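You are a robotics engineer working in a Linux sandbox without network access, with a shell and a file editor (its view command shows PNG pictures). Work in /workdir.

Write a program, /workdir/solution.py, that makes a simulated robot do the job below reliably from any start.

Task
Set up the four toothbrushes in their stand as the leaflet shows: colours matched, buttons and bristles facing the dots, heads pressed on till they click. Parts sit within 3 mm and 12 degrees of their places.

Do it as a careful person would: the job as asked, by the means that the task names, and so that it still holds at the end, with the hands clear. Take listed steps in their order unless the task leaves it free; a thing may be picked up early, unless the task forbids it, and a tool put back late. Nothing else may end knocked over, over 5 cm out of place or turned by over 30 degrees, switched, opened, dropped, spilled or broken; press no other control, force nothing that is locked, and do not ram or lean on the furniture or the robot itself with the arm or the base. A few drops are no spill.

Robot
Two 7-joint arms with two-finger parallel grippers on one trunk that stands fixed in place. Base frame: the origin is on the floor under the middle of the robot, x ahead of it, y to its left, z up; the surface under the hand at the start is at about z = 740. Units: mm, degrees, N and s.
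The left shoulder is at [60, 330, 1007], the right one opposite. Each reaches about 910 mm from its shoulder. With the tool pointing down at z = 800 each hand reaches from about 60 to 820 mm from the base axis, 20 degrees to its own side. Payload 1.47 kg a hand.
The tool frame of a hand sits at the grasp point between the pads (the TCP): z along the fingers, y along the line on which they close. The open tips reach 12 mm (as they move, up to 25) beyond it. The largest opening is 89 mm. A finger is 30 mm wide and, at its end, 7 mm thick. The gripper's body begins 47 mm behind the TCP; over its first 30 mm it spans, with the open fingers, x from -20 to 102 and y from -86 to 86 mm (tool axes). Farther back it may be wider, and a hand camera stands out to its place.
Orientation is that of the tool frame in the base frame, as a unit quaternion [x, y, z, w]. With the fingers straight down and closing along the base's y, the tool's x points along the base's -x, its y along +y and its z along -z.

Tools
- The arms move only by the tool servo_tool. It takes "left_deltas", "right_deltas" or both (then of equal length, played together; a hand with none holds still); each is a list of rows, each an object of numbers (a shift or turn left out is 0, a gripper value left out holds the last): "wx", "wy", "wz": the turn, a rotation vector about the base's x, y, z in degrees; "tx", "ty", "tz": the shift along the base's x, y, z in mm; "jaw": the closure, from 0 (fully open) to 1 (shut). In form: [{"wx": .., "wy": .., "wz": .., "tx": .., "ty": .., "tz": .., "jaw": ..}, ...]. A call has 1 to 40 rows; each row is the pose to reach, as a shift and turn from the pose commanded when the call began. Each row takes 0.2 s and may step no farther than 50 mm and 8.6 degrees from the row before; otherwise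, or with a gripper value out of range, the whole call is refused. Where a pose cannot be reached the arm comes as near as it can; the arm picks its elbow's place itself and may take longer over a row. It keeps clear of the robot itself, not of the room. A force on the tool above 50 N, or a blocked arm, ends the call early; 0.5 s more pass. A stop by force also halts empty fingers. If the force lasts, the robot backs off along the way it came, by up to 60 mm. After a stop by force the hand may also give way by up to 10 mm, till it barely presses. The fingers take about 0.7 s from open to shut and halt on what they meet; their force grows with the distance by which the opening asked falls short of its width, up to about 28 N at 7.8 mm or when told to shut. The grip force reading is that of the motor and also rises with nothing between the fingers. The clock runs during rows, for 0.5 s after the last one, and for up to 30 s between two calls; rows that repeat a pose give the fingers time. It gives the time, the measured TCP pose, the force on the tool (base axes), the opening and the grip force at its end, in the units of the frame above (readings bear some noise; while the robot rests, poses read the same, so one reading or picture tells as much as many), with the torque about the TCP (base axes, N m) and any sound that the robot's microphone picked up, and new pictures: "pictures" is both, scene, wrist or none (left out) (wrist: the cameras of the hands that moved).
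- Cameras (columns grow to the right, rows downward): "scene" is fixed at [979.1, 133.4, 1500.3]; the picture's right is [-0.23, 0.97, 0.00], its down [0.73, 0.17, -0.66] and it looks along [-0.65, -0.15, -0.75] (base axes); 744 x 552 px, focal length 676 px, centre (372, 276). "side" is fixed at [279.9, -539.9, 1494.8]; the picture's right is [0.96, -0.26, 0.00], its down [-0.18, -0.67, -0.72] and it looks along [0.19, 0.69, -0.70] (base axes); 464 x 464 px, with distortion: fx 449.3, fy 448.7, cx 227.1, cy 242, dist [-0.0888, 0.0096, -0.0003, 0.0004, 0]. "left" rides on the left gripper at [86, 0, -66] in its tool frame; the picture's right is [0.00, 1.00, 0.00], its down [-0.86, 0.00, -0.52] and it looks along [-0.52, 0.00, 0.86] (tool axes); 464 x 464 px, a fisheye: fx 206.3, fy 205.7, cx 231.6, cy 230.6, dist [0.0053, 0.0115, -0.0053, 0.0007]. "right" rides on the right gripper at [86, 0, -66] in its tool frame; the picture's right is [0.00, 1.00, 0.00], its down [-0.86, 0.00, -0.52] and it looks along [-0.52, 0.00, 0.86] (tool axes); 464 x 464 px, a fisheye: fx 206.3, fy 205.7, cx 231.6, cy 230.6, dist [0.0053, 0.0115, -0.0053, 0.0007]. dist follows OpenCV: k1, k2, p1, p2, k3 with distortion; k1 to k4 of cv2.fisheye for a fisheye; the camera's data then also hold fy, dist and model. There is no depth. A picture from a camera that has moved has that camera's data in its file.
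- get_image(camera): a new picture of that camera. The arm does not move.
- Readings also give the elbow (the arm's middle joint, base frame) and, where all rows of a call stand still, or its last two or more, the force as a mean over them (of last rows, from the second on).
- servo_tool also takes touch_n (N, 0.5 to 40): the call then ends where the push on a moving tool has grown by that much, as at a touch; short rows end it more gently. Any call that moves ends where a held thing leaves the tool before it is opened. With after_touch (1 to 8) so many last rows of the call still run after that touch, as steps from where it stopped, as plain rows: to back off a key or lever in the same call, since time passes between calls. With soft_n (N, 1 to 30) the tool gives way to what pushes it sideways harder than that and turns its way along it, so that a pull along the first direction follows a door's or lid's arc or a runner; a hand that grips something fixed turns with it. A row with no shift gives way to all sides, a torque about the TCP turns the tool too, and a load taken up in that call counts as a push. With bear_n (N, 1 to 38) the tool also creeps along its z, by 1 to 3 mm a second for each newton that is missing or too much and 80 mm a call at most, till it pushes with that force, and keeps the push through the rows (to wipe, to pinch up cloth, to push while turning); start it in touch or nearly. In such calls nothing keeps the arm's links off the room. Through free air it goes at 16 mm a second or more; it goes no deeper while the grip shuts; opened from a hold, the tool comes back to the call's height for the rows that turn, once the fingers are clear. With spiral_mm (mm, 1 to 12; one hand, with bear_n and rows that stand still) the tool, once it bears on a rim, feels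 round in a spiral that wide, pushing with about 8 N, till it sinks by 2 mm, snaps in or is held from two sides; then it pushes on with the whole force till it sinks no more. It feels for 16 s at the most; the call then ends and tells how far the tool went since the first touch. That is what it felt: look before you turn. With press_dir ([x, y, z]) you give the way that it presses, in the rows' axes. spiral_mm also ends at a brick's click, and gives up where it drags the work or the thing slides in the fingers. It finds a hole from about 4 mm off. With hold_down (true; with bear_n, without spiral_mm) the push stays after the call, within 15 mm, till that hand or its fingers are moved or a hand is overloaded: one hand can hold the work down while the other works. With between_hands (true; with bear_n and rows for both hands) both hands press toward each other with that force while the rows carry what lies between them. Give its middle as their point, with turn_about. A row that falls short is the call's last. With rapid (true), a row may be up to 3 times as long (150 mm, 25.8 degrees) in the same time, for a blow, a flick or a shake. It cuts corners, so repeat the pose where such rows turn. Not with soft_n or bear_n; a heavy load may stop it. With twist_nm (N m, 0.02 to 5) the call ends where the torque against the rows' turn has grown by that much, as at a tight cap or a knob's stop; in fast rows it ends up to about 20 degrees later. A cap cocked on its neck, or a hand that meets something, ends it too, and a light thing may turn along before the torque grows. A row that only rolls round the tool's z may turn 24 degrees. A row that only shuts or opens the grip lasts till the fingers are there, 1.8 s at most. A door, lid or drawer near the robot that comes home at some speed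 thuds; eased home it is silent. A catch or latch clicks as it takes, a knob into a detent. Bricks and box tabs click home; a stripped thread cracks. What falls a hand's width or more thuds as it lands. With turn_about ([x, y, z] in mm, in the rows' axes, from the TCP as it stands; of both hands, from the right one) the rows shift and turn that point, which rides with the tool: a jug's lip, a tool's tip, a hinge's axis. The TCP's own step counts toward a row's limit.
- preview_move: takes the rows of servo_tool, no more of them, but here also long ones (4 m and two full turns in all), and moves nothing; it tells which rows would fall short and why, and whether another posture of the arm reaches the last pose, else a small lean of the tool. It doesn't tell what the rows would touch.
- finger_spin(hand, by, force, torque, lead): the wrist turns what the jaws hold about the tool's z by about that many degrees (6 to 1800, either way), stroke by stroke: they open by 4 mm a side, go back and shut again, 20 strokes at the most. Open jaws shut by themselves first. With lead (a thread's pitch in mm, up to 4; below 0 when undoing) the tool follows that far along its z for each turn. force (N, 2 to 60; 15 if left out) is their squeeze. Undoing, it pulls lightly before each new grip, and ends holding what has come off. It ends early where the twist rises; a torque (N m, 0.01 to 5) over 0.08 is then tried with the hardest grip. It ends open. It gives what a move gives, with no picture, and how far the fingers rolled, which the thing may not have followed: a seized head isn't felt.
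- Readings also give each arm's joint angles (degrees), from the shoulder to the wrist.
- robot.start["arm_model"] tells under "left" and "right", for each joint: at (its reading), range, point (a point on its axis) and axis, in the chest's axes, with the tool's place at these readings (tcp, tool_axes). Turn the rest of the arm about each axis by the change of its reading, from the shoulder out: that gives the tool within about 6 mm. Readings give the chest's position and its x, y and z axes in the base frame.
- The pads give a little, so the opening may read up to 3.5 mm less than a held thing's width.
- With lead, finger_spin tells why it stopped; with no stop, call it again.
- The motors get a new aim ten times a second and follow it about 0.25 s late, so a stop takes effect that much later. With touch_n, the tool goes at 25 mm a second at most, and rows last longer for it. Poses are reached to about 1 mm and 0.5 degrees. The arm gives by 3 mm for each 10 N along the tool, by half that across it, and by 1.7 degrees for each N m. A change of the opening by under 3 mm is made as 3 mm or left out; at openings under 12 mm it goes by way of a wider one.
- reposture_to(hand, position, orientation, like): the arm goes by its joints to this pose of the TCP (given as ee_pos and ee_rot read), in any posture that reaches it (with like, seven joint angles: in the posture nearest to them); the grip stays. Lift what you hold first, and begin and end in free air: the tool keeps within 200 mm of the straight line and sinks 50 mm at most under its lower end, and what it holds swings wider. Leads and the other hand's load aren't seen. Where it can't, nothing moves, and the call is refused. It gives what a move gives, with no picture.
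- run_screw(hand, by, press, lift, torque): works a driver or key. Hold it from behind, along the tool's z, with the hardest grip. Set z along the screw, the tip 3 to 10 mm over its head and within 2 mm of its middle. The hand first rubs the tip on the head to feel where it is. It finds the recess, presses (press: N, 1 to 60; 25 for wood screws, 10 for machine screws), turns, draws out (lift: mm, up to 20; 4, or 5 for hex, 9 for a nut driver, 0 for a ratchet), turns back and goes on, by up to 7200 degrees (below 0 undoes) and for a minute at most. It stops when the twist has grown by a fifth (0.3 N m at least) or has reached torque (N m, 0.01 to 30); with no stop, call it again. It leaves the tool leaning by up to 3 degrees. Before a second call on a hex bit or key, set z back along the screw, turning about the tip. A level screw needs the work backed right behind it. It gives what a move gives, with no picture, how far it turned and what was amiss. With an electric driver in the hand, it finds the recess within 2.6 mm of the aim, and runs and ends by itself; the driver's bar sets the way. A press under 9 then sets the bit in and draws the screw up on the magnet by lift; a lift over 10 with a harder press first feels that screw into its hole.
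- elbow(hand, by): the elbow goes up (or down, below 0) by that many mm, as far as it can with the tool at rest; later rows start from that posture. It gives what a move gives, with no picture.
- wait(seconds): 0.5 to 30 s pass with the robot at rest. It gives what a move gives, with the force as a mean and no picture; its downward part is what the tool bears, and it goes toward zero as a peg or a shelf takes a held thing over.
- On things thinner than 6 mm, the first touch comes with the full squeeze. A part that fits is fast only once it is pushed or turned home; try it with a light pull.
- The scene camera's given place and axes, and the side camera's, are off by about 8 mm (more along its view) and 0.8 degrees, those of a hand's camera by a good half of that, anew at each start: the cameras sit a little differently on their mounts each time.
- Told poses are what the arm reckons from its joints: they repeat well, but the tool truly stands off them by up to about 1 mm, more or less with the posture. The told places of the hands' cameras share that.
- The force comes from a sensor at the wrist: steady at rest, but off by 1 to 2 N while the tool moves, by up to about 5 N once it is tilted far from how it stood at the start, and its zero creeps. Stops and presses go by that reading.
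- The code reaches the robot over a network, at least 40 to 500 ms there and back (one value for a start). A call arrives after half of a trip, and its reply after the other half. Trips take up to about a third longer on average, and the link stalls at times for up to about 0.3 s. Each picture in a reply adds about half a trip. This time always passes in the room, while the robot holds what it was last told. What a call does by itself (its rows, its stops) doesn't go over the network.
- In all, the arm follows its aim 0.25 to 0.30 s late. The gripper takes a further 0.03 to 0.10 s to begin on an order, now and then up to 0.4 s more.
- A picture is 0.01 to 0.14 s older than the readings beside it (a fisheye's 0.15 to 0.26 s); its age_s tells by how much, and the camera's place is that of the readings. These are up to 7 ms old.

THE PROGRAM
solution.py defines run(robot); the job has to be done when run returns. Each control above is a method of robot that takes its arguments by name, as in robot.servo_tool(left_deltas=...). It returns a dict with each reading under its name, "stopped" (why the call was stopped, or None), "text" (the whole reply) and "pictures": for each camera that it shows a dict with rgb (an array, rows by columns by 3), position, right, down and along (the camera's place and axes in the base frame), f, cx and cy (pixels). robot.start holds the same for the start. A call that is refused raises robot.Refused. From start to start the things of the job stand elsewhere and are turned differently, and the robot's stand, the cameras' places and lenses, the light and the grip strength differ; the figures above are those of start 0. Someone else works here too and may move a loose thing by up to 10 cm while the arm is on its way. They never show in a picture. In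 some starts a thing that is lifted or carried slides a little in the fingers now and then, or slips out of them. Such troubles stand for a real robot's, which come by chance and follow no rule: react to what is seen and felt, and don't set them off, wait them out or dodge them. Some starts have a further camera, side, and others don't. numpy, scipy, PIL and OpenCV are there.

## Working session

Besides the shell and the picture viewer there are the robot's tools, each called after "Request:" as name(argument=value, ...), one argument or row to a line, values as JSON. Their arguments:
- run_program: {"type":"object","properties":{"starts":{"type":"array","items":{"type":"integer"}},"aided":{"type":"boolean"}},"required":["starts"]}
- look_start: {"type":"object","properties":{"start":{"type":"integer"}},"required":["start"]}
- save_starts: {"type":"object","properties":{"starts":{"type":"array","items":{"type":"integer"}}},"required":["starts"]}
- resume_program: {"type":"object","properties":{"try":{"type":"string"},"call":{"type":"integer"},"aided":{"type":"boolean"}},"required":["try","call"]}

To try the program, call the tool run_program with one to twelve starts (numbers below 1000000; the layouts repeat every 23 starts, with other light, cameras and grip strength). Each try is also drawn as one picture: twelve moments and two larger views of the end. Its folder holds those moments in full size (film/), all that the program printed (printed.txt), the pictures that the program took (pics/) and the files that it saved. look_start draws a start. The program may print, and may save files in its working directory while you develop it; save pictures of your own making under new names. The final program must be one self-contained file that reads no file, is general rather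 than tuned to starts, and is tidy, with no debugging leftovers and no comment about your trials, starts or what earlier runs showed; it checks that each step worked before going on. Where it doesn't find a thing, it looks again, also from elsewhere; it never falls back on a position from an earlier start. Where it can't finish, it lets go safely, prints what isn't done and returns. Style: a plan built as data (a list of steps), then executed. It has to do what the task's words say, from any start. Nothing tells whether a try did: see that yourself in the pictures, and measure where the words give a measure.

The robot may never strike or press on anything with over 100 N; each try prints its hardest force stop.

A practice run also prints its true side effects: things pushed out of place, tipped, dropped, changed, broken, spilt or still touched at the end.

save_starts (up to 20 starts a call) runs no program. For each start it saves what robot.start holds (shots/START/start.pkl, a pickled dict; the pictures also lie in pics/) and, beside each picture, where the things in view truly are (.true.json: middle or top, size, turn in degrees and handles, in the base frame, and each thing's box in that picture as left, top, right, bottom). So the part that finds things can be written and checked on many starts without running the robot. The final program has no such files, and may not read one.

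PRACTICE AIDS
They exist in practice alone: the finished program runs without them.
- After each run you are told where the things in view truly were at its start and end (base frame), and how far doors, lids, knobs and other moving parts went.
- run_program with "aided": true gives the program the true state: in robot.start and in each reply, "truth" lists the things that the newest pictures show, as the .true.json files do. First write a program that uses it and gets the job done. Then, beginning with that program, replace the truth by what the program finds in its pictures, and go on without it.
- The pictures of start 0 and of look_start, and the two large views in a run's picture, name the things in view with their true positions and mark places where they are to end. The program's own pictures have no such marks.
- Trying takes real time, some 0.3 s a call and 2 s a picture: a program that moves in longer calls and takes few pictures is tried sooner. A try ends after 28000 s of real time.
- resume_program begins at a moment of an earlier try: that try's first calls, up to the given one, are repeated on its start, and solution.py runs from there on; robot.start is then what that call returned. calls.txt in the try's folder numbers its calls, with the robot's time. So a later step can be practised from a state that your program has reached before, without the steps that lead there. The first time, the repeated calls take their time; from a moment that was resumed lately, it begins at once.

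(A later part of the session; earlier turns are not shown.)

View /workdir/v/a.png

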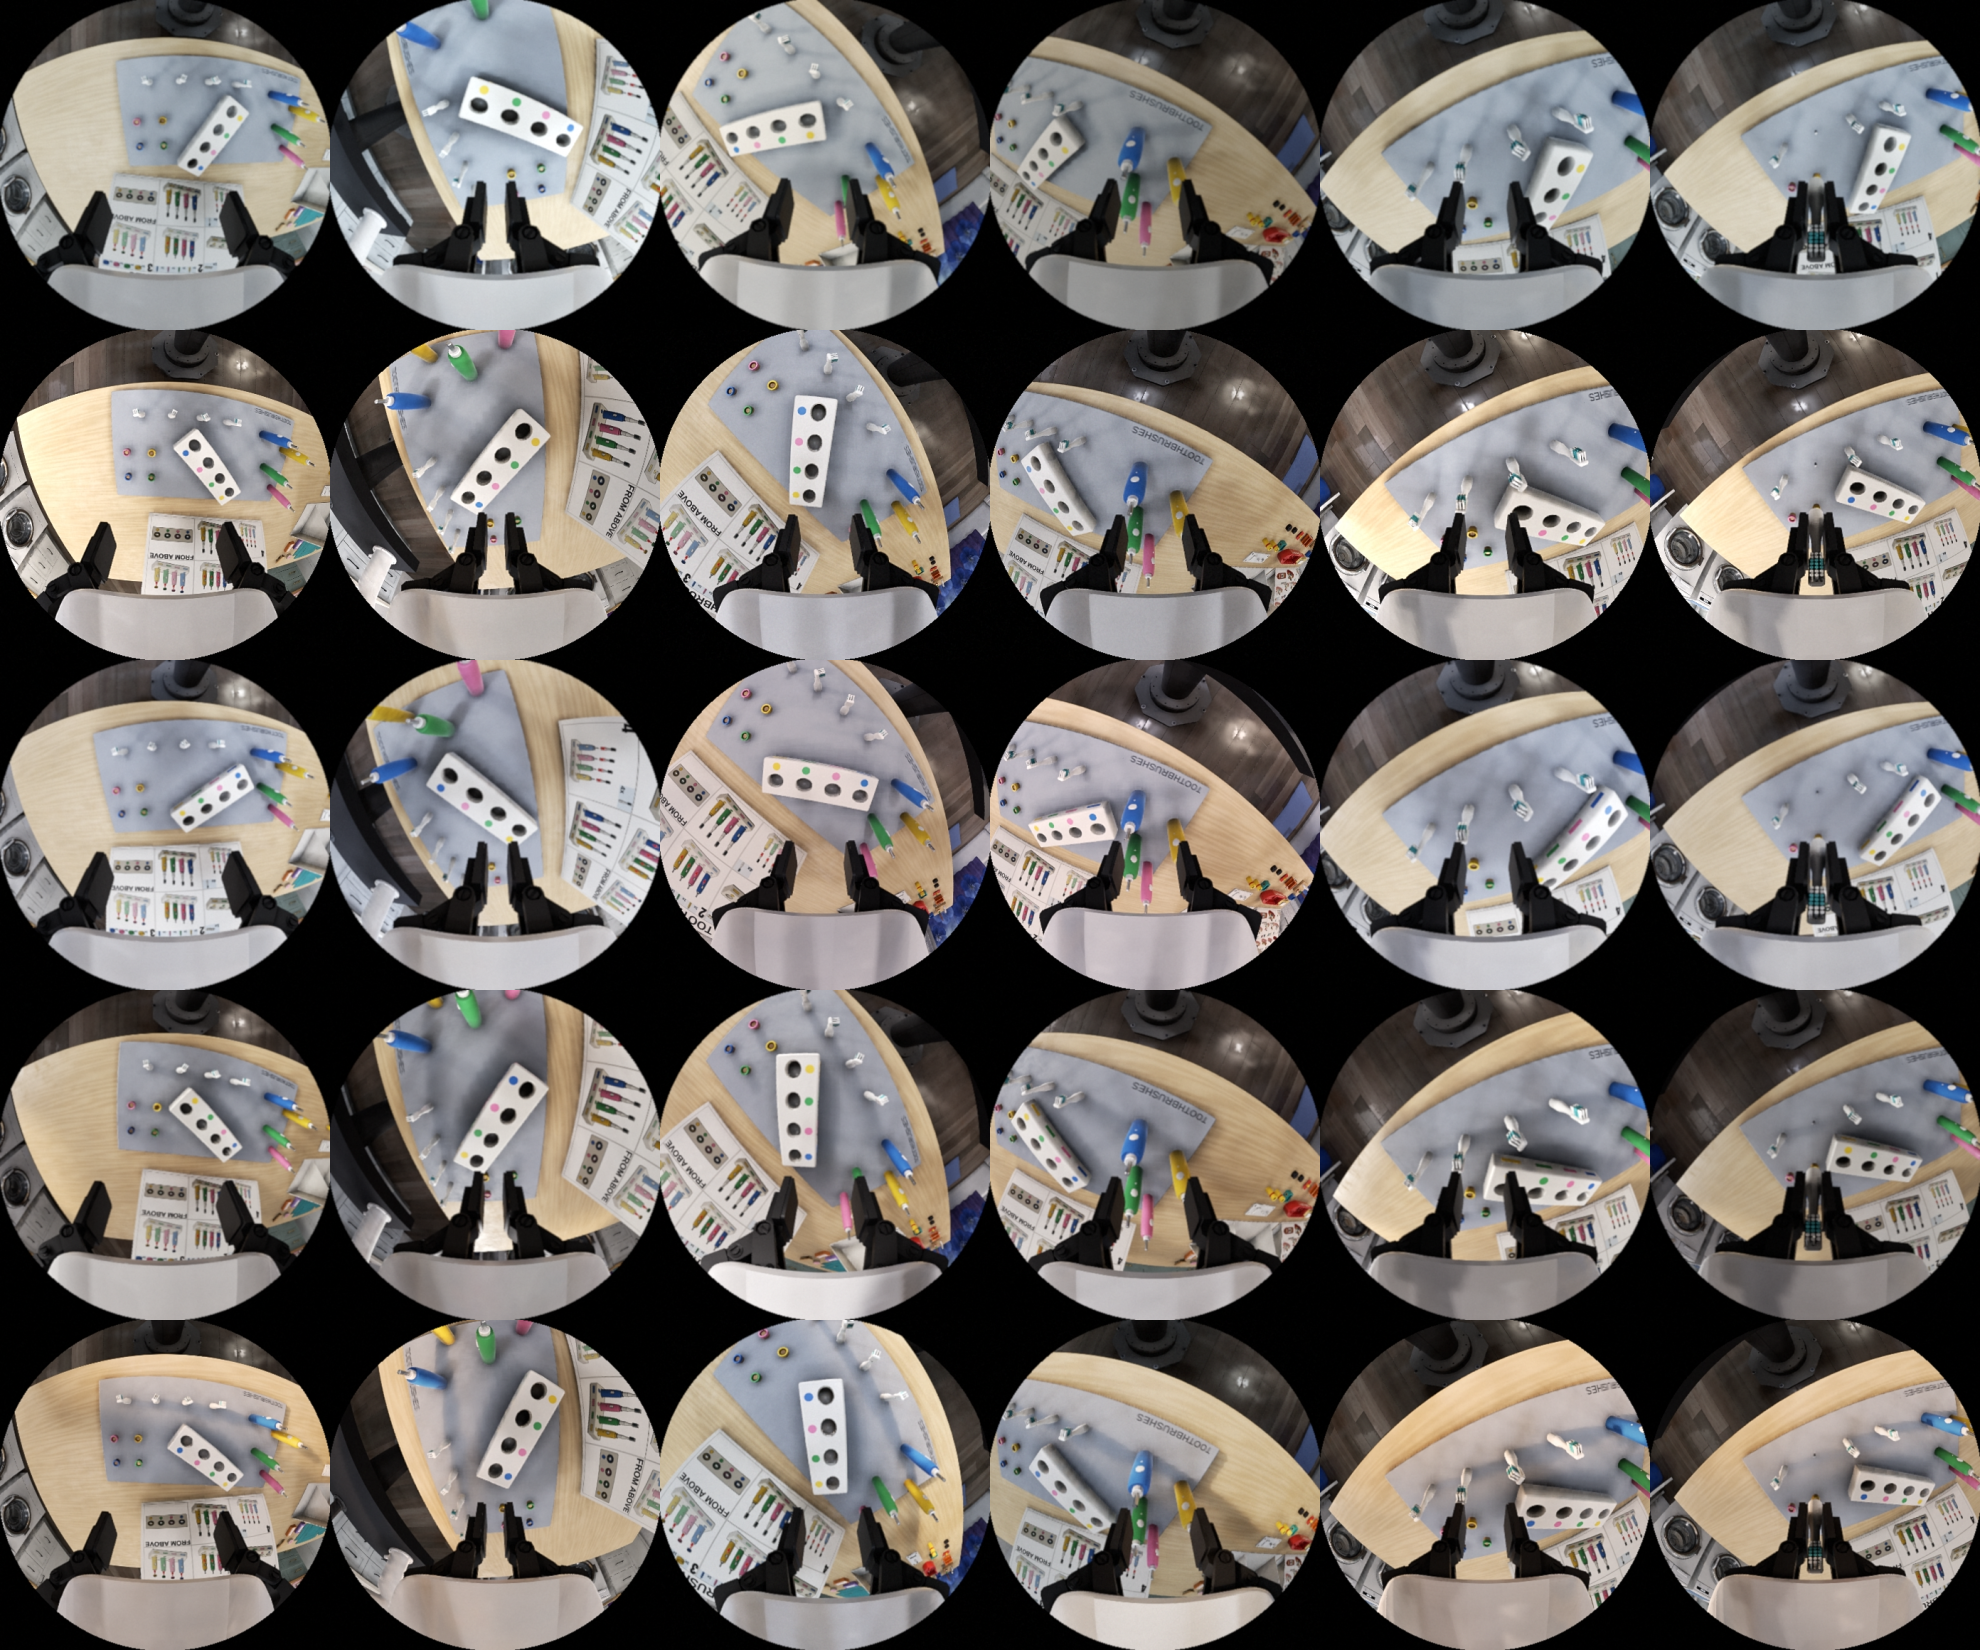

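```bash
cd /workdir; ls; ls dev; cat dev/base.py; cat dev/cam0.py; cat dev/t2.py
```

```text
dev
pics
runs
shots
solution.py
start0
v
base.py
cal0.pkl
cam0.py
e1.py
e2.py
e3.py
e4.py
e5.py
e6.py
lm.py
mont.py
t1.py
t2.py
t3.py
t4.py
import numpy as np, pickle
from scipy.spatial.transform import Rotation as Rot
R0=np.array([[-1.,0,0],[0,1,0],[0,0,-1]])
def ori(yaw,pitch=0): return Rot.from_euler('z',yaw,degrees=True).as_matrix()@Rot.from_euler('y',-pitch,degrees=True).as_matrix()@R0
CAM=np.array([86.,0,-66])
class H:
    def __init__(s,robot):
        s.r=robot; s.last=robot.start; s.log=[]; s.out=open('out.txt','w'); s.watch=None
        s.cmd={h:(np.array(robot.start[h+'_ee_pos']),Rot.from_quat(robot.start[h+'_ee_rot']).as_matrix()) for h in('left','right')}
    def rows(s,h,p,R,step=40,jaw=None,n=None):
        p0,Ra=s.cmd[h]; d=np.array(p,float)-p0; w=Rot.from_matrix(R@Ra.T).as_rotvec(degrees=True)
        n=n or max(1,int(np.ceil(max(np.linalg.norm(d)/step,np.linalg.norm(w)/8))))
        rows=[dict(zip(('tx','ty','tz','wx','wy','wz'),map(float,np.r_[d,w]*(i+1)/n))) for i in range(n)]
        if jaw is not None:
            for r in rows: r['jaw']=jaw
        return rows
    def go(s,h,p,R=None,step=40,jaw=None,hold=3,tag=None,n=None,**k):
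        if R is None: R=s.cmd[h][1]
        rows=s.rows(h,p,R,step,jaw,n); rows+=[rows[-1]]*hold
        o=s.r.servo_tool(**{h+'_deltas':rows},**k); s.last=o
        pm=np.array(o[h+'_ee_pos'])
        if o['stopped'] or 'bear_n' in k or 'soft_n' in k: s.cmd[h]=(pm,Rot.from_quat(o[h+'_ee_rot']).as_matrix())
        else: s.cmd[h]=(np.array(p,float),R)
        ex={k:v for k,v in o.items() if not k.startswith(('left','right','chest','stopped')) and k not in('text','t','stopped','truth','pictures')}
        s.out.write(f"{len(s.log)} {tag or ''} {h[0]} t{o['t']} want{np.round(p,1)} err{np.round(pm-p,1)} F{o[h+'_wrist_force']} M{o[h+'_moment']} gap{o[h+'_finger_gap']} {o[h+'_gripper_force']} {(o['stopped'] or '')[:k.get('nchar',0) or (400 if 'spiral_mm' in k else 70)]} {ex or ''}\n")
        if s.watch and 'pictures' in k:
            for t in o.get('truth',[]):
                if s.watch(t): s.out.write(f"      {t['name']} {t['centre']} yaw{t['yaw']} tilt{t['tilt']} {t['foot_top_z']}\n")
        s.out.flush()
        s.log.append((tag,o))
        return o
    def cam(s,h,c,yaw,pitch,**k):
        R=ori(yaw,pitch); return s.go(h,np.array(c)-R@CAM,R,pictures='wrist',**k)
    def save(s): pickle.dump(s.log,open('log.pkl','wb'))
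    def by(s,h,d,**k): return s.go(h,s.cmd[h][0]+np.array(d,float),**k)
def jw(g): return float(np.clip(1-g/88.9,0,1))
def hole(x,c=(525,32),yaw=-93):
    a=np.radians(yaw); return np.array([c[0]+x*np.cos(a)-6*np.sin(a),c[1]+x*np.sin(a)+6*np.cos(a),0])
def Z(z): return np.array([0,0,z])
def sync(h,hand):
    o=h.last; h.cmd[hand]=(np.array(o[hand+'_ee_pos']),h.cmd[hand][1])
import pickle,numpy as np,cv2
from scipy.spatial.transform import Rotation as Rot
from scipy.optimize import least_squares
np.set_printoptions(precision=2,suppress=True,linewidth=200)
M=np.array([[0,-.8554,-.518],[1,0,0],[0,-.518,.8554]]); MP=np.array([86.46,0,-65.9])
def orth(A):
    u,s,v=np.linalg.svd(A); return u@v
M=orth(M)
class V:
    def __init__(s,o,h,cal=np.zeros(6)):
        p=s.p=o['pictures'][h]; s.rgb=p['rgb']; s.h=h; s.o=o
        s.Rt=orth(np.c_[p['right'],p['down'],p['along']])@M.T
        s.tc=p['position']-s.Rt@MP; s.te=np.array(o[h+'_ee_pos']); s.set(cal)
    def set(s,cal,ee=False):
        s.c=(s.te if ee else s.tc)+s.Rt@(MP+cal[:3]); s.R=s.Rt@Rot.from_rotvec(cal[3:6],degrees=True).as_matrix()@M
    def proj(s,X):
        q=(np.asarray(X,float)-s.c)@s.R; r=np.hypot(q[...,0],q[...,1])+1e-9; t=np.arctan2(r,q[...,2]); k=s.p['dist']; t2=t*t
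        d=t*(1+t2*(k[0]+t2*(k[1]+t2*(k[2]+t2*k[3]))))/r
        return np.stack([s.p['cx']+s.p['f']*d*q[...,0],s.p['cy']+s.p['fy']*d*q[...,1]],-1)
    def ray(s,uv):
        uv=np.asarray(uv,float); x=(uv[...,0]-s.p['cx'])/s.p['f']; y=(uv[...,1]-s.p['cy'])/s.p['fy']; d=np.hypot(x,y)+1e-9; t=d.copy(); k=s.p['dist']
        for _ in range(6): t2=t*t; t=d/(1+t2*(k[0]+t2*(k[1]+t2*(k[2]+t2*k[3]))))
        return np.stack([np.sin(t)*x/d,np.sin(t)*y/d,np.cos(t)],-1)@s.R.T
    def sample(s,X,img=None):
        uv=s.proj(X).astype(np.float32); return cv2.remap((s.rgb if img is None else img).astype(np.float32),uv[...,0],uv[...,1],cv2.INTER_CUBIC)
def grid(c,u,v,a,b,step):
    A,B=np.meshgrid(np.arange(-a,a+1e-6,step),np.arange(-b,b+1e-6,step)); return np.array(c)+A[...,None]*np.array(u)+B[...,None]*np.array(v)
import sys; sys.path.insert(0,'dev')
from cam0 import *
L=pickle.load(open('runs/004_start0/log.pkl','rb'))+pickle.load(open('runs/003_start0/log.pkl','rb'))
ya=np.radians(-93); ex=np.array([np.cos(ya),np.sin(ya),0]); ey=np.array([-ex[1],ex[0],0]); c=np.array([525,32,788.])
def blob(v,X,rad):
    for it in range(3):
        G=grid(X,ex,ey,rad,rad,0.25); I=v.sample(G); ch=I.max(-1)-I.min(-1); 
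        m=(ch>0.5*np.percentile(ch,97)).astype(np.uint8); n,lab,st,ce=cv2.connectedComponentsWithStats(m)
        if n<2: return None
        k=1+np.argmax(st[1:,4]); w=(lab==k); X=G[w].mean(0); dia=2*np.sqrt(w.sum()/16/np.pi)
    uv=v.proj(X)
    if not 9<dia<16 or np.hypot(*(uv-231))>215: return None
    return uv,dia
cals={}
for h in('right','left'):
    vs=[V(o,h) for t,o in L if h in o.get('pictures',{})]
    P0=np.array([c+ex*x-ey*21 for x in(-72,-24,24,72)])
    cal=np.zeros(6)
    for rnd in range(2):
        obs=[]
        for i,v in enumerate(vs):
            v.set(cal)
            for j in range(4):
                if np.linalg.norm(P0[j]-v.c)>290 or (v.c[2]-788)/np.linalg.norm(P0[j]-v.c)<.6: continue
                b=blob(v,P0[j],13)
                if b: obs.append((i,j,b[0],b[1]))
        for ee in(True,False):
            def res(x):
                for v in vs: v.set(x[:6],ee)
                return np.concatenate([vs[i].proj(x[6:].reshape(4,3)[j])-uv for i,j,uv,_ in obs])
            r=least_squares(res,np.r_[cal,P0.ravel()],loss='soft_l1',f_scale=.3)
            if rnd: 
                print(h,'ee' if ee else 'cam',len(obs),'med',np.median(np.abs(r.fun)),r.x[:6],'dia',np.median([o[3] for o in obs])); P=r.x[6:].reshape(4,3); print((P-c)@ex,(P-c)@ey,P[:,2], np.sqrt(np.diag(np.linalg.inv(r.jac.T@r.jac)))[:9]*.2)
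        cal=r.x[:6]; P0=r.x[6:].reshape(4,3)
    cals[h]=cal
    R=r.fun.reshape(-1,2)
    for i in sorted(set(o[0] for o in obs)): print('  ',i,vs[i].c,np.array([R[k] for k,o in enumerate(obs) if o[0]==i]).ravel(),np.array([o[3] for o in obs if o[0]==i]))
    base={k:vs[0].p[k] for k in('f','fy','cx','cy')}
    for ee in(True,False):
        def res2(x):
            for v in vs:
                v.set(x[:6],ee); v.p['f']=base['f']+x[18]; v.p['fy']=base['fy']+x[18]; v.p['cx']=base['cx']+x[19]; v.p['cy']=base['cy']+x[20]
            return np.concatenate([vs[i].proj(x[6:18].reshape(4,3)[j])-uv for i,j,uv,_ in obs])
        r2=least_squares(res2,np.r_[r.x,0,0,0],loss='soft_l1',f_scale=.3); print('intr',ee,np.median(np.abs(r2.fun)),r2.x[:6],r2.x[18:],r2.x[8],(r2.x[6:18].reshape(4,3)-c)@ex)
```

```bash
cd /workdir; cat v/all.txt | head -80; cat dev/e6.py; cat dev/mont.py dev/lm.py
```

```text
--- 0 [359.5, 154.6, 1086.3] [374.6, -111.3, 1082.8] [-0.2, -0.1, 1007.1] ['scene', 'right', 'left', 'side'] [ 979.1  133.4 1500.3] 676.5 (552, 744, 3) 206.3 (464, 464, 3) fisheye
   blue marker ring [544.0, -189.0, 764.0] [17.0, 18.0, 8.0] -93.0 [760.0, 768.0]
   blue toothbrush handle [417.0, 162.0, 818.0] [28.0, 23.0, 132.0] -68.0 [752.0, 884.0]
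   green marker ring [547.0, -130.0, 764.0] [17.0, 18.0, 8.0] -93.0 [760.0, 768.0]
   green toothbrush handle [508.0, 188.0, 818.0] [28.0, 23.0, 132.0] -93.0 [752.0, 884.0]
   grey work board [480.0, 24.0, 753.0] [500.0, 280.0, 26.0] -93.0 [740.0, 766.0]
   new brush head [389.0, -147.0, 789.0] [14.0, 18.0, 75.0] -78.0 [752.0, 827.0]
   new brush head [393.0, -81.0, 789.0] [14.0, 18.0, 75.0] -118.0 [752.0, 827.0]
   new brush head [396.0, -18.0, 789.0] [14.0, 18.0, 75.0] -58.0 [752.0, 827.0]
   new brush head [399.0, 48.0, 789.0] [14.0, 18.0, 75.0] -93.0 [752.0, 827.0]
   pink marker ring [479.0, -186.0, 764.0] [17.0, 18.0, 8.0] -93.0 [760.0, 768.0]
   pink toothbrush handle [576.0, 240.0, 818.0] [28.0, 23.0, 132.0] -123.0 [752.0, 884.0]
   toothbrush stand [525.0, 32.0, 770.0] [208.0, 68.0, 36.0] -93.0 [752.0, 788.0]
   yellow marker ring [482.0, -126.0, 764.0] [17.0, 18.0, 8.0] -93.0 [760.0, 768.0]
   yellow toothbrush handle [446.0, 246.0, 818.0] [28.0, 23.0, 132.0] -43.0 [752.0, 884.0]
--- 1 [376.4, 109.3, 1090.7] [399.8, -232.7, 1080.0] [-0.2, -0.1, 1007.0] ['scene', 'right', 'left', 'side'] [ 494.6  638.4 1435.1] 758.3 (552, 744, 3) 206.3 (464, 464, 3) fisheye
   blue marker ring [725.0, -223.0, 764.0] [17.0, 18.0, 8.0] -88.0 [760.0, 768.0]
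   blue toothbrush handle [568.0, 117.0, 818.0] [28.0, 23.0, 132.0] -63.0 [752.0, 884.0]
   green marker ring [723.0, -163.0, 764.0] [17.0, 18.0, 8.0] -88.0 [760.0, 768.0]
   green toothbrush handle [656.0, 150.0, 818.0] [28.0, 23.0, 132.0] -88.0 [752.0, 884.0]
   new brush head [560.0, 2.0, 789.0] [14.0, 18.0, 75.0] -88.0 [752.0, 827.0]
   new brush head [562.0, -65.0, 789.0] [14.0, 18.0, 75.0] -53.0 [752.0, 827.0]
   new brush head [565.0, -127.0, 789.0] [14.0, 18.0, 75.0] -113.0 [752.0, 827.0]
   new brush head [567.0, -194.0, 789.0] [14.0, 18.0, 75.0] -73.0 [752.0, 827.0]
   pink marker ring [660.0, -225.0, 764.0] [17.0, 18.0, 8.0] -88.0 [760.0, 768.0]
   pink toothbrush handle [719.0, 208.0, 818.0] [28.0, 23.0, 132.0] -118.0 [752.0, 884.0]
   toothbrush stand [695.0, -47.0, 770.0] [208.0, 68.0, 36.0] 149.0 [752.0, 788.0]
   yellow marker ring [658.0, -165.0, 764.0] [17.0, 18.0, 8.0] -88.0 [760.0, 768.0]
   yellow toothbrush handle [589.0, 203.0, 818.0] [28.0, 23.0, 132.0] -38.0 [752.0, 884.0]
--- 2 [431.2, 168.1, 1025.2] [404.9, -223.6, 1082.0] [-0.1, 0.0, 1006.9] ['scene', 'right', 'left', 'side'] [ 471.8  525.8 1529.2] 758.3 (552, 744, 3) 206.3 (464, 464, 3) fisheye
   blue marker ring [645.0, -233.0, 764.0] [17.0, 18.0, 8.0] -96.0 [760.0, 768.0]
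   blue toothbrush handle [539.0, 126.0, 818.0] [28.0, 23.0, 132.0] -71.0 [752.0, 884.0]
   green marker ring [652.0, -173.0, 764.0] [17.0, 18.0, 8.0] -96.0 [760.0, 768.0]
   green toothbrush handle [632.0, 146.0, 818.0] [28.0, 23.0, 132.0] -96.0 [752.0, 884.0]
   grey work board [594.0, -16.0, 753.0] [500.0, 280.0, 26.0] -96.0 [740.0, 766.0]
   new brush head [493.0, -181.0, 789.0] [14.0, 18.0, 75.0] -81.0 [752.0, 827.0]
   new brush head [500.0, -115.0, 789.0] [14.0, 18.0, 75.0] -121.0 [752.0, 827.0]
   new brush head [507.0, -53.0, 789.0] [14.0, 18.0, 75.0] -61.0 [752.0, 827.0]
   new brush head [514.0, 13.0, 789.0] [14.0, 18.0, 75.0] -96.0 [752.0, 827.0]
   pink marker ring [580.0, -226.0, 764.0] [17.0, 18.0, 8.0] -96.0 [760.0, 768.0]
   pink toothbrush handle [702.0, 193.0, 818.0] [28.0, 23.0, 132.0] -126.0 [752.0, 884.0]
   toothbrush stand [634.0, -41.0, 770.0] [208.0, 68.0, 36.0] -133.0 [752.0, 788.0]
   yellow marker ring [587.0, -166.0, 764.0] [17.0, 18.0, 8.0] -96.0 [760.0, 768.0]
   yellow toothbrush handle [573.0, 208.0, 818.0] [28.0, 23.0, 132.0] -46.0 [752.0, 884.0]
--- 3 [410.2, 214.2, 1068.8] [481.1, -114.9, 1002.7] [-0.0, -0.1, 1007.0] ['scene', 'right', 'left', 'side'] [ 201.2  698.8 1325. ] 758.3 (552, 744, 3) 206.3 (464, 464, 3) fisheye
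   blue marker ring [629.0, -143.0, 764.0] [17.0, 18.0, 8.0] -93.0 [760.0, 768.0]
   blue toothbrush handle [502.0, 209.0, 818.0] [28.0, 23.0, 132.0] -68.0 [752.0, 884.0]
   green marker ring [632.0, -83.0, 764.0] [17.0, 18.0, 8.0] -93.0 [760.0, 768.0]
   green toothbrush handle [593.0, 234.0, 818.0] [28.0, 23.0, 132.0] -93.0 [752.0, 884.0]
   grey work board [565.0, 70.0, 753.0] [500.0, 280.0, 26.0] -93.0 [740.0, 766.0]
   new brush head [474.0, -101.0, 789.0] [14.0, 18.0, 75.0] -78.0 [752.0, 827.0]
   new brush head [477.0, -35.0, 789.0] [14.0, 18.0, 75.0] -118.0 [752.0, 827.0]
   new brush head [481.0, 28.0, 789.0] [14.0, 18.0, 75.0] -58.0 [752.0, 827.0]
   new brush head [484.0, 94.0, 789.0] [14.0, 18.0, 75.0] -93.0 [752.0, 827.0]
   pink marker ring [564.0, -140.0, 764.0] [17.0, 18.0, 8.0] -93.0 [760.0, 768.0]
   pink toothbrush handle [661.0, 286.0, 818.0] [28.0, 23.0, 132.0] -123.0 [752.0, 884.0]
   toothbrush stand [619.0, 92.0, 770.0] [208.0, 68.0, 36.0] 55.0 [752.0, 788.0]
   yellow marker ring [567.0, -80.0, 764.0] [17.0, 18.0, 8.0] -93.0 [760.0, 768.0]
   yellow toothbrush handle [531.0, 292.0, 818.0] [28.0, 23.0, 132.0] -43.0 [752.0, 884.0]
--- 4 [453.7, 91.2, 1015.7] [381.8, -261.8, 1059.8] [0.1, -0.1, 1007.0] ['scene', 'right', 'left', 'side'] [ 881.6 -386.8 1597.4] 613.2 (552, 744, 3) 206.3 (464, 464, 3) fisheye
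   blue marker ring [632.0, -266.0, 764.0] [17.0, 18.0, 8.0] -90.0 [760.0, 768.0]
   blue toothbrush handle [484.0, 78.0, 818.0] [28.0, 23.0, 132.0] -65.0 [752.0, 884.0]
   green marker ring [631.0, -206.0, 764.0] [17.0, 18.0, 8.0] -90.0 [760.0, 768.0]
   green toothbrush handle [574.0, 108.0, 818.0] [28.0, 23.0, 132.0] -90.0 [752.0, 884.0]
   grey work board [555.0, -57.0, 753.0] [500.0, 280.0, 26.0] -90.0 [740.0, 766.0]
   new brush head [473.0, -38.0, 789.0] [14.0, 18.0, 75.0] -90.0 [752.0, 827.0]
   new brush head [474.0, -167.0, 789.0] [14.0, 18.0, 75.0] -115.0 [752.0, 827.0]
   new brush head [474.0, -104.0, 789.0] [14.0, 18.0, 75.0] -55.0 [752.0, 827.0]
   new brush head [475.0, -233.0, 789.0] [14.0, 18.0, 75.0] -75.0 [752.0, 827.0]
   pink marker ring [567.0, -267.0, 764.0] [17.0, 18.0, 8.0] -90.0 [760.0, 768.0]
   pink toothbrush handle [638.0, 164.0, 818.0] [28.0, 23.0, 132.0] -120.0 [752.0, 884.0]
   toothbrush stand [600.0, -46.0, 770.0] [208.0, 68.0, 36.0] -90.0 [752.0, 788.0]
   yellow marker ring [566.0, -207.0, 764.0] [17.0, 18.0, 8.0] -90.0 [760.0, 768.0]
   yellow toothbrush handle [508.0, 163.0, 818.0] [28.0, 23.0, 132.0] -40.0 [752.0, 884.0]
--- 5 [399.2, 235.2, 1079.4] [382.0, -85.8, 1108.2] [0.0, -0.1, 1007.0] ['scene', 'right', 'left', 'side'] [ 378.9 -415.5 1569.2] 714.1 (552, 744, 3) 206.3 (464, 464, 3) fisheye
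   blue marker ring [658.0, -131.0, 764.0] [17.0, 18.0, 8.0] -89.0 [760.0, 768.0]
   blue toothbrush handle [509.0, 212.0, 818.0] [28.0, 23.0, 132.0] -64.0 [752.0, 884.0]
   green marker ring [657.0, -71.0, 764.0] [17.0, 18.0, 8.0] -89.0 [760.0, 768.0]
   green toothbrush handle [599.0, 243.0, 818.0] [28.0, 23.0, 132.0] -89.0 [752.0, 884.0]
   grey work board [581.0, 78.0, 753.0] [500.0, 280.0, 26.0] -89.0 [740.0, 766.0]
def run(robot):
    h=H(robot); W=dict(pictures='wrist')
    T={}
    def upd(o):
        for t in o.get('truth',[]):
            if 'head' not in t['name']: T[t['name']]=t
        hs=[t for t in o.get('truth',[]) if 'head' in t['name']]
        if len(hs)==4: T['heads']=hs
    upd(robot.start); pickle.dump(robot.start,open('start.pkl','wb'))
    S=np.array(T['toothbrush stand']['centre'])*[1,1,0]
    park={'left':[400,400,1050],'right':[400,-400,1050]}
    def reach(hand,p,r=640):
        sh=np.array([60,330 if hand=='left' else -330]); d=p[:2]-sh; n=np.linalg.norm(d)
        return np.r_[sh+d*min(1,r/n),p[2]]
    h.go('left',park['left'],ori(0),hold=0,step=50)
    for hand,sg in(('right',-1),('left',1)):
        for d,y,pt,g in[((-40,110,1030),0,0,89),((10,20,960),50,0,45),((30,-20,950),100,0,15),((-10,10,950),10,18,89)]:
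            o=h.go(hand,reach(hand,S+[d[0],sg*d[1],d[2]]),ori(sg*y,pt),jaw=jw(g),step=50,tag='cal',hold=4,**W); upd(o)
        if hand=='right': h.go(hand,park[hand],ori(0),hold=0,step=50)
    def trial(hand,get,z,yawoff,gap,up):
        t=get(); p=np.array(t['centre'])*[1,1,0]; y=t['yaw']+90 if yawoff else 0; R=ori(y)
        lim=(-15,90) if hand=='left' else (-90,15); 
        if not lim[0]<=y<=lim[1]: y=y+180 if hand=='left' else y-180; h.go(hand,h.cmd[hand][0],ori(y/2),hold=0); R=ori(y)
        h.go(hand,np.r_[p[:2],max(h.cmd[hand][0][2],930)],R,jaw=jw(gap),step=50,hold=0)
        h.watch=lambda u:u['name']==t['name'] and np.hypot(*(np.array(u['centre'])-h.cmd[hand][0])[:2])<(40 if 'head' in u['name'] else 400)
        for k in range(2):
            o=h.go(hand,p+R@[0,25,0]+Z(up),tag='look',**W); upd(o)
            t2=get(); p2=np.array(t2['centre'])*[1,1,0]
            if np.linalg.norm(p2-p)<3: break
            h.out.write(f'MOVED {t} {t2}\n'); p=p2
        h.go(hand,p+Z(up),hold=0)
        h.go(hand,p+Z(z),step=25,tag='down',**W)
        o=h.by(hand,[0,0,0],jaw=1,hold=5,tag='grip',**W)
        if o[hand+'_finger_gap']>5:
            h.go(hand,p+Z(z+145),tag='lift',**W)
            h.go(hand,p+[-20,0,z+145]+np.array([0,-120 if hand=='left' else 120,0]),tag='carry',**W)
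            o=h.go(hand,p+Z(z+145),tag='carry',**W)
            if o[hand+'_finger_gap']>5:
                h.go(hand,p+Z(z+15),hold=0); h.go(hand,p+Z(z-3),step=4,touch_n=2,hold=0)
        h.by(hand,[0,0,0],jaw=jw(gap)); h.go(hand,p+Z(940),tag='left',**W); h.watch=None
    trial('left',lambda:T['blue toothbrush handle'],850,1,50,925)
    h.go('left',np.r_[park['left'][:2],960],ori(60),hold=0,step=50); h.go('left',park['left'],ori(0),hold=0,step=50)
    trial('right',lambda:T['pink marker ring'],786,0,35,840)
    hp=sorted(T['heads'],key=lambda t:t['centre'][1])[1]['centre']
    trial('right',lambda:min(T['heads'],key=lambda t:np.linalg.norm(np.array(t['centre'])-hp)),795,1,35,870)
    h.save()
import sys
from PIL import Image
# usage: mont.py out cols scale [crop l,t,r,b] files...
out,cols,scale=sys.argv[1],int(sys.argv[2]),float(sys.argv[3]); fs=sys.argv[4:]
crop=None
if ',' in fs[0]: crop=tuple(map(int,fs[0].split(','))); fs=fs[1:]
ims=[Image.open(f).convert('RGB') for f in fs]
if crop: ims=[i.crop(crop) for i in ims]
ims=[i.resize((int(i.width*scale),int(i.height*scale)),Image.BICUBIC) for i in ims]
w=max(i.width for i in ims);h=max(i.height for i in ims)
W=Image.new('RGB',(cols*w,-(-len(ims)//cols)*h))
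for k,i in enumerate(ims): W.paste(i,((k%cols)*w,(k//cols)*h))
W.save(out)
import sys,pickle,glob,numpy as np,cv2
# lm.py run cols scale crop idx...
run=glob.glob(f'/workdir/runs/{sys.argv[1]}*')[0]; L=pickle.load(open(run+'/log.pkl','rb')); cols=int(sys.argv[2]); sc=float(sys.argv[3]); l,t,r,b=map(int,sys.argv[4].split(','))
ims=[]
for a in sys.argv[5:]:
    k=int(a.rstrip('lrs')); P=L[k][1]['pictures']; key={'l':'left','r':'right','s':'scene'}.get(a[-1]) or [c for c in P if c!='scene'][0]
    I=cv2.resize(P[key]['rgb'][t:b,l:r],None,fx=sc,fy=sc,interpolation=cv2.INTER_CUBIC).copy(); cv2.putText(I,a,(4,18),0,.6,(255,0,0),2); ims.append(I)
while len(ims)%cols: ims.append(ims[0]*0)
cv2.imwrite('/workdir/v/a.png',np.vstack([np.hstack(ims[i:i+cols]) for i in range(0,len(ims),cols)])[...,::-1])
```

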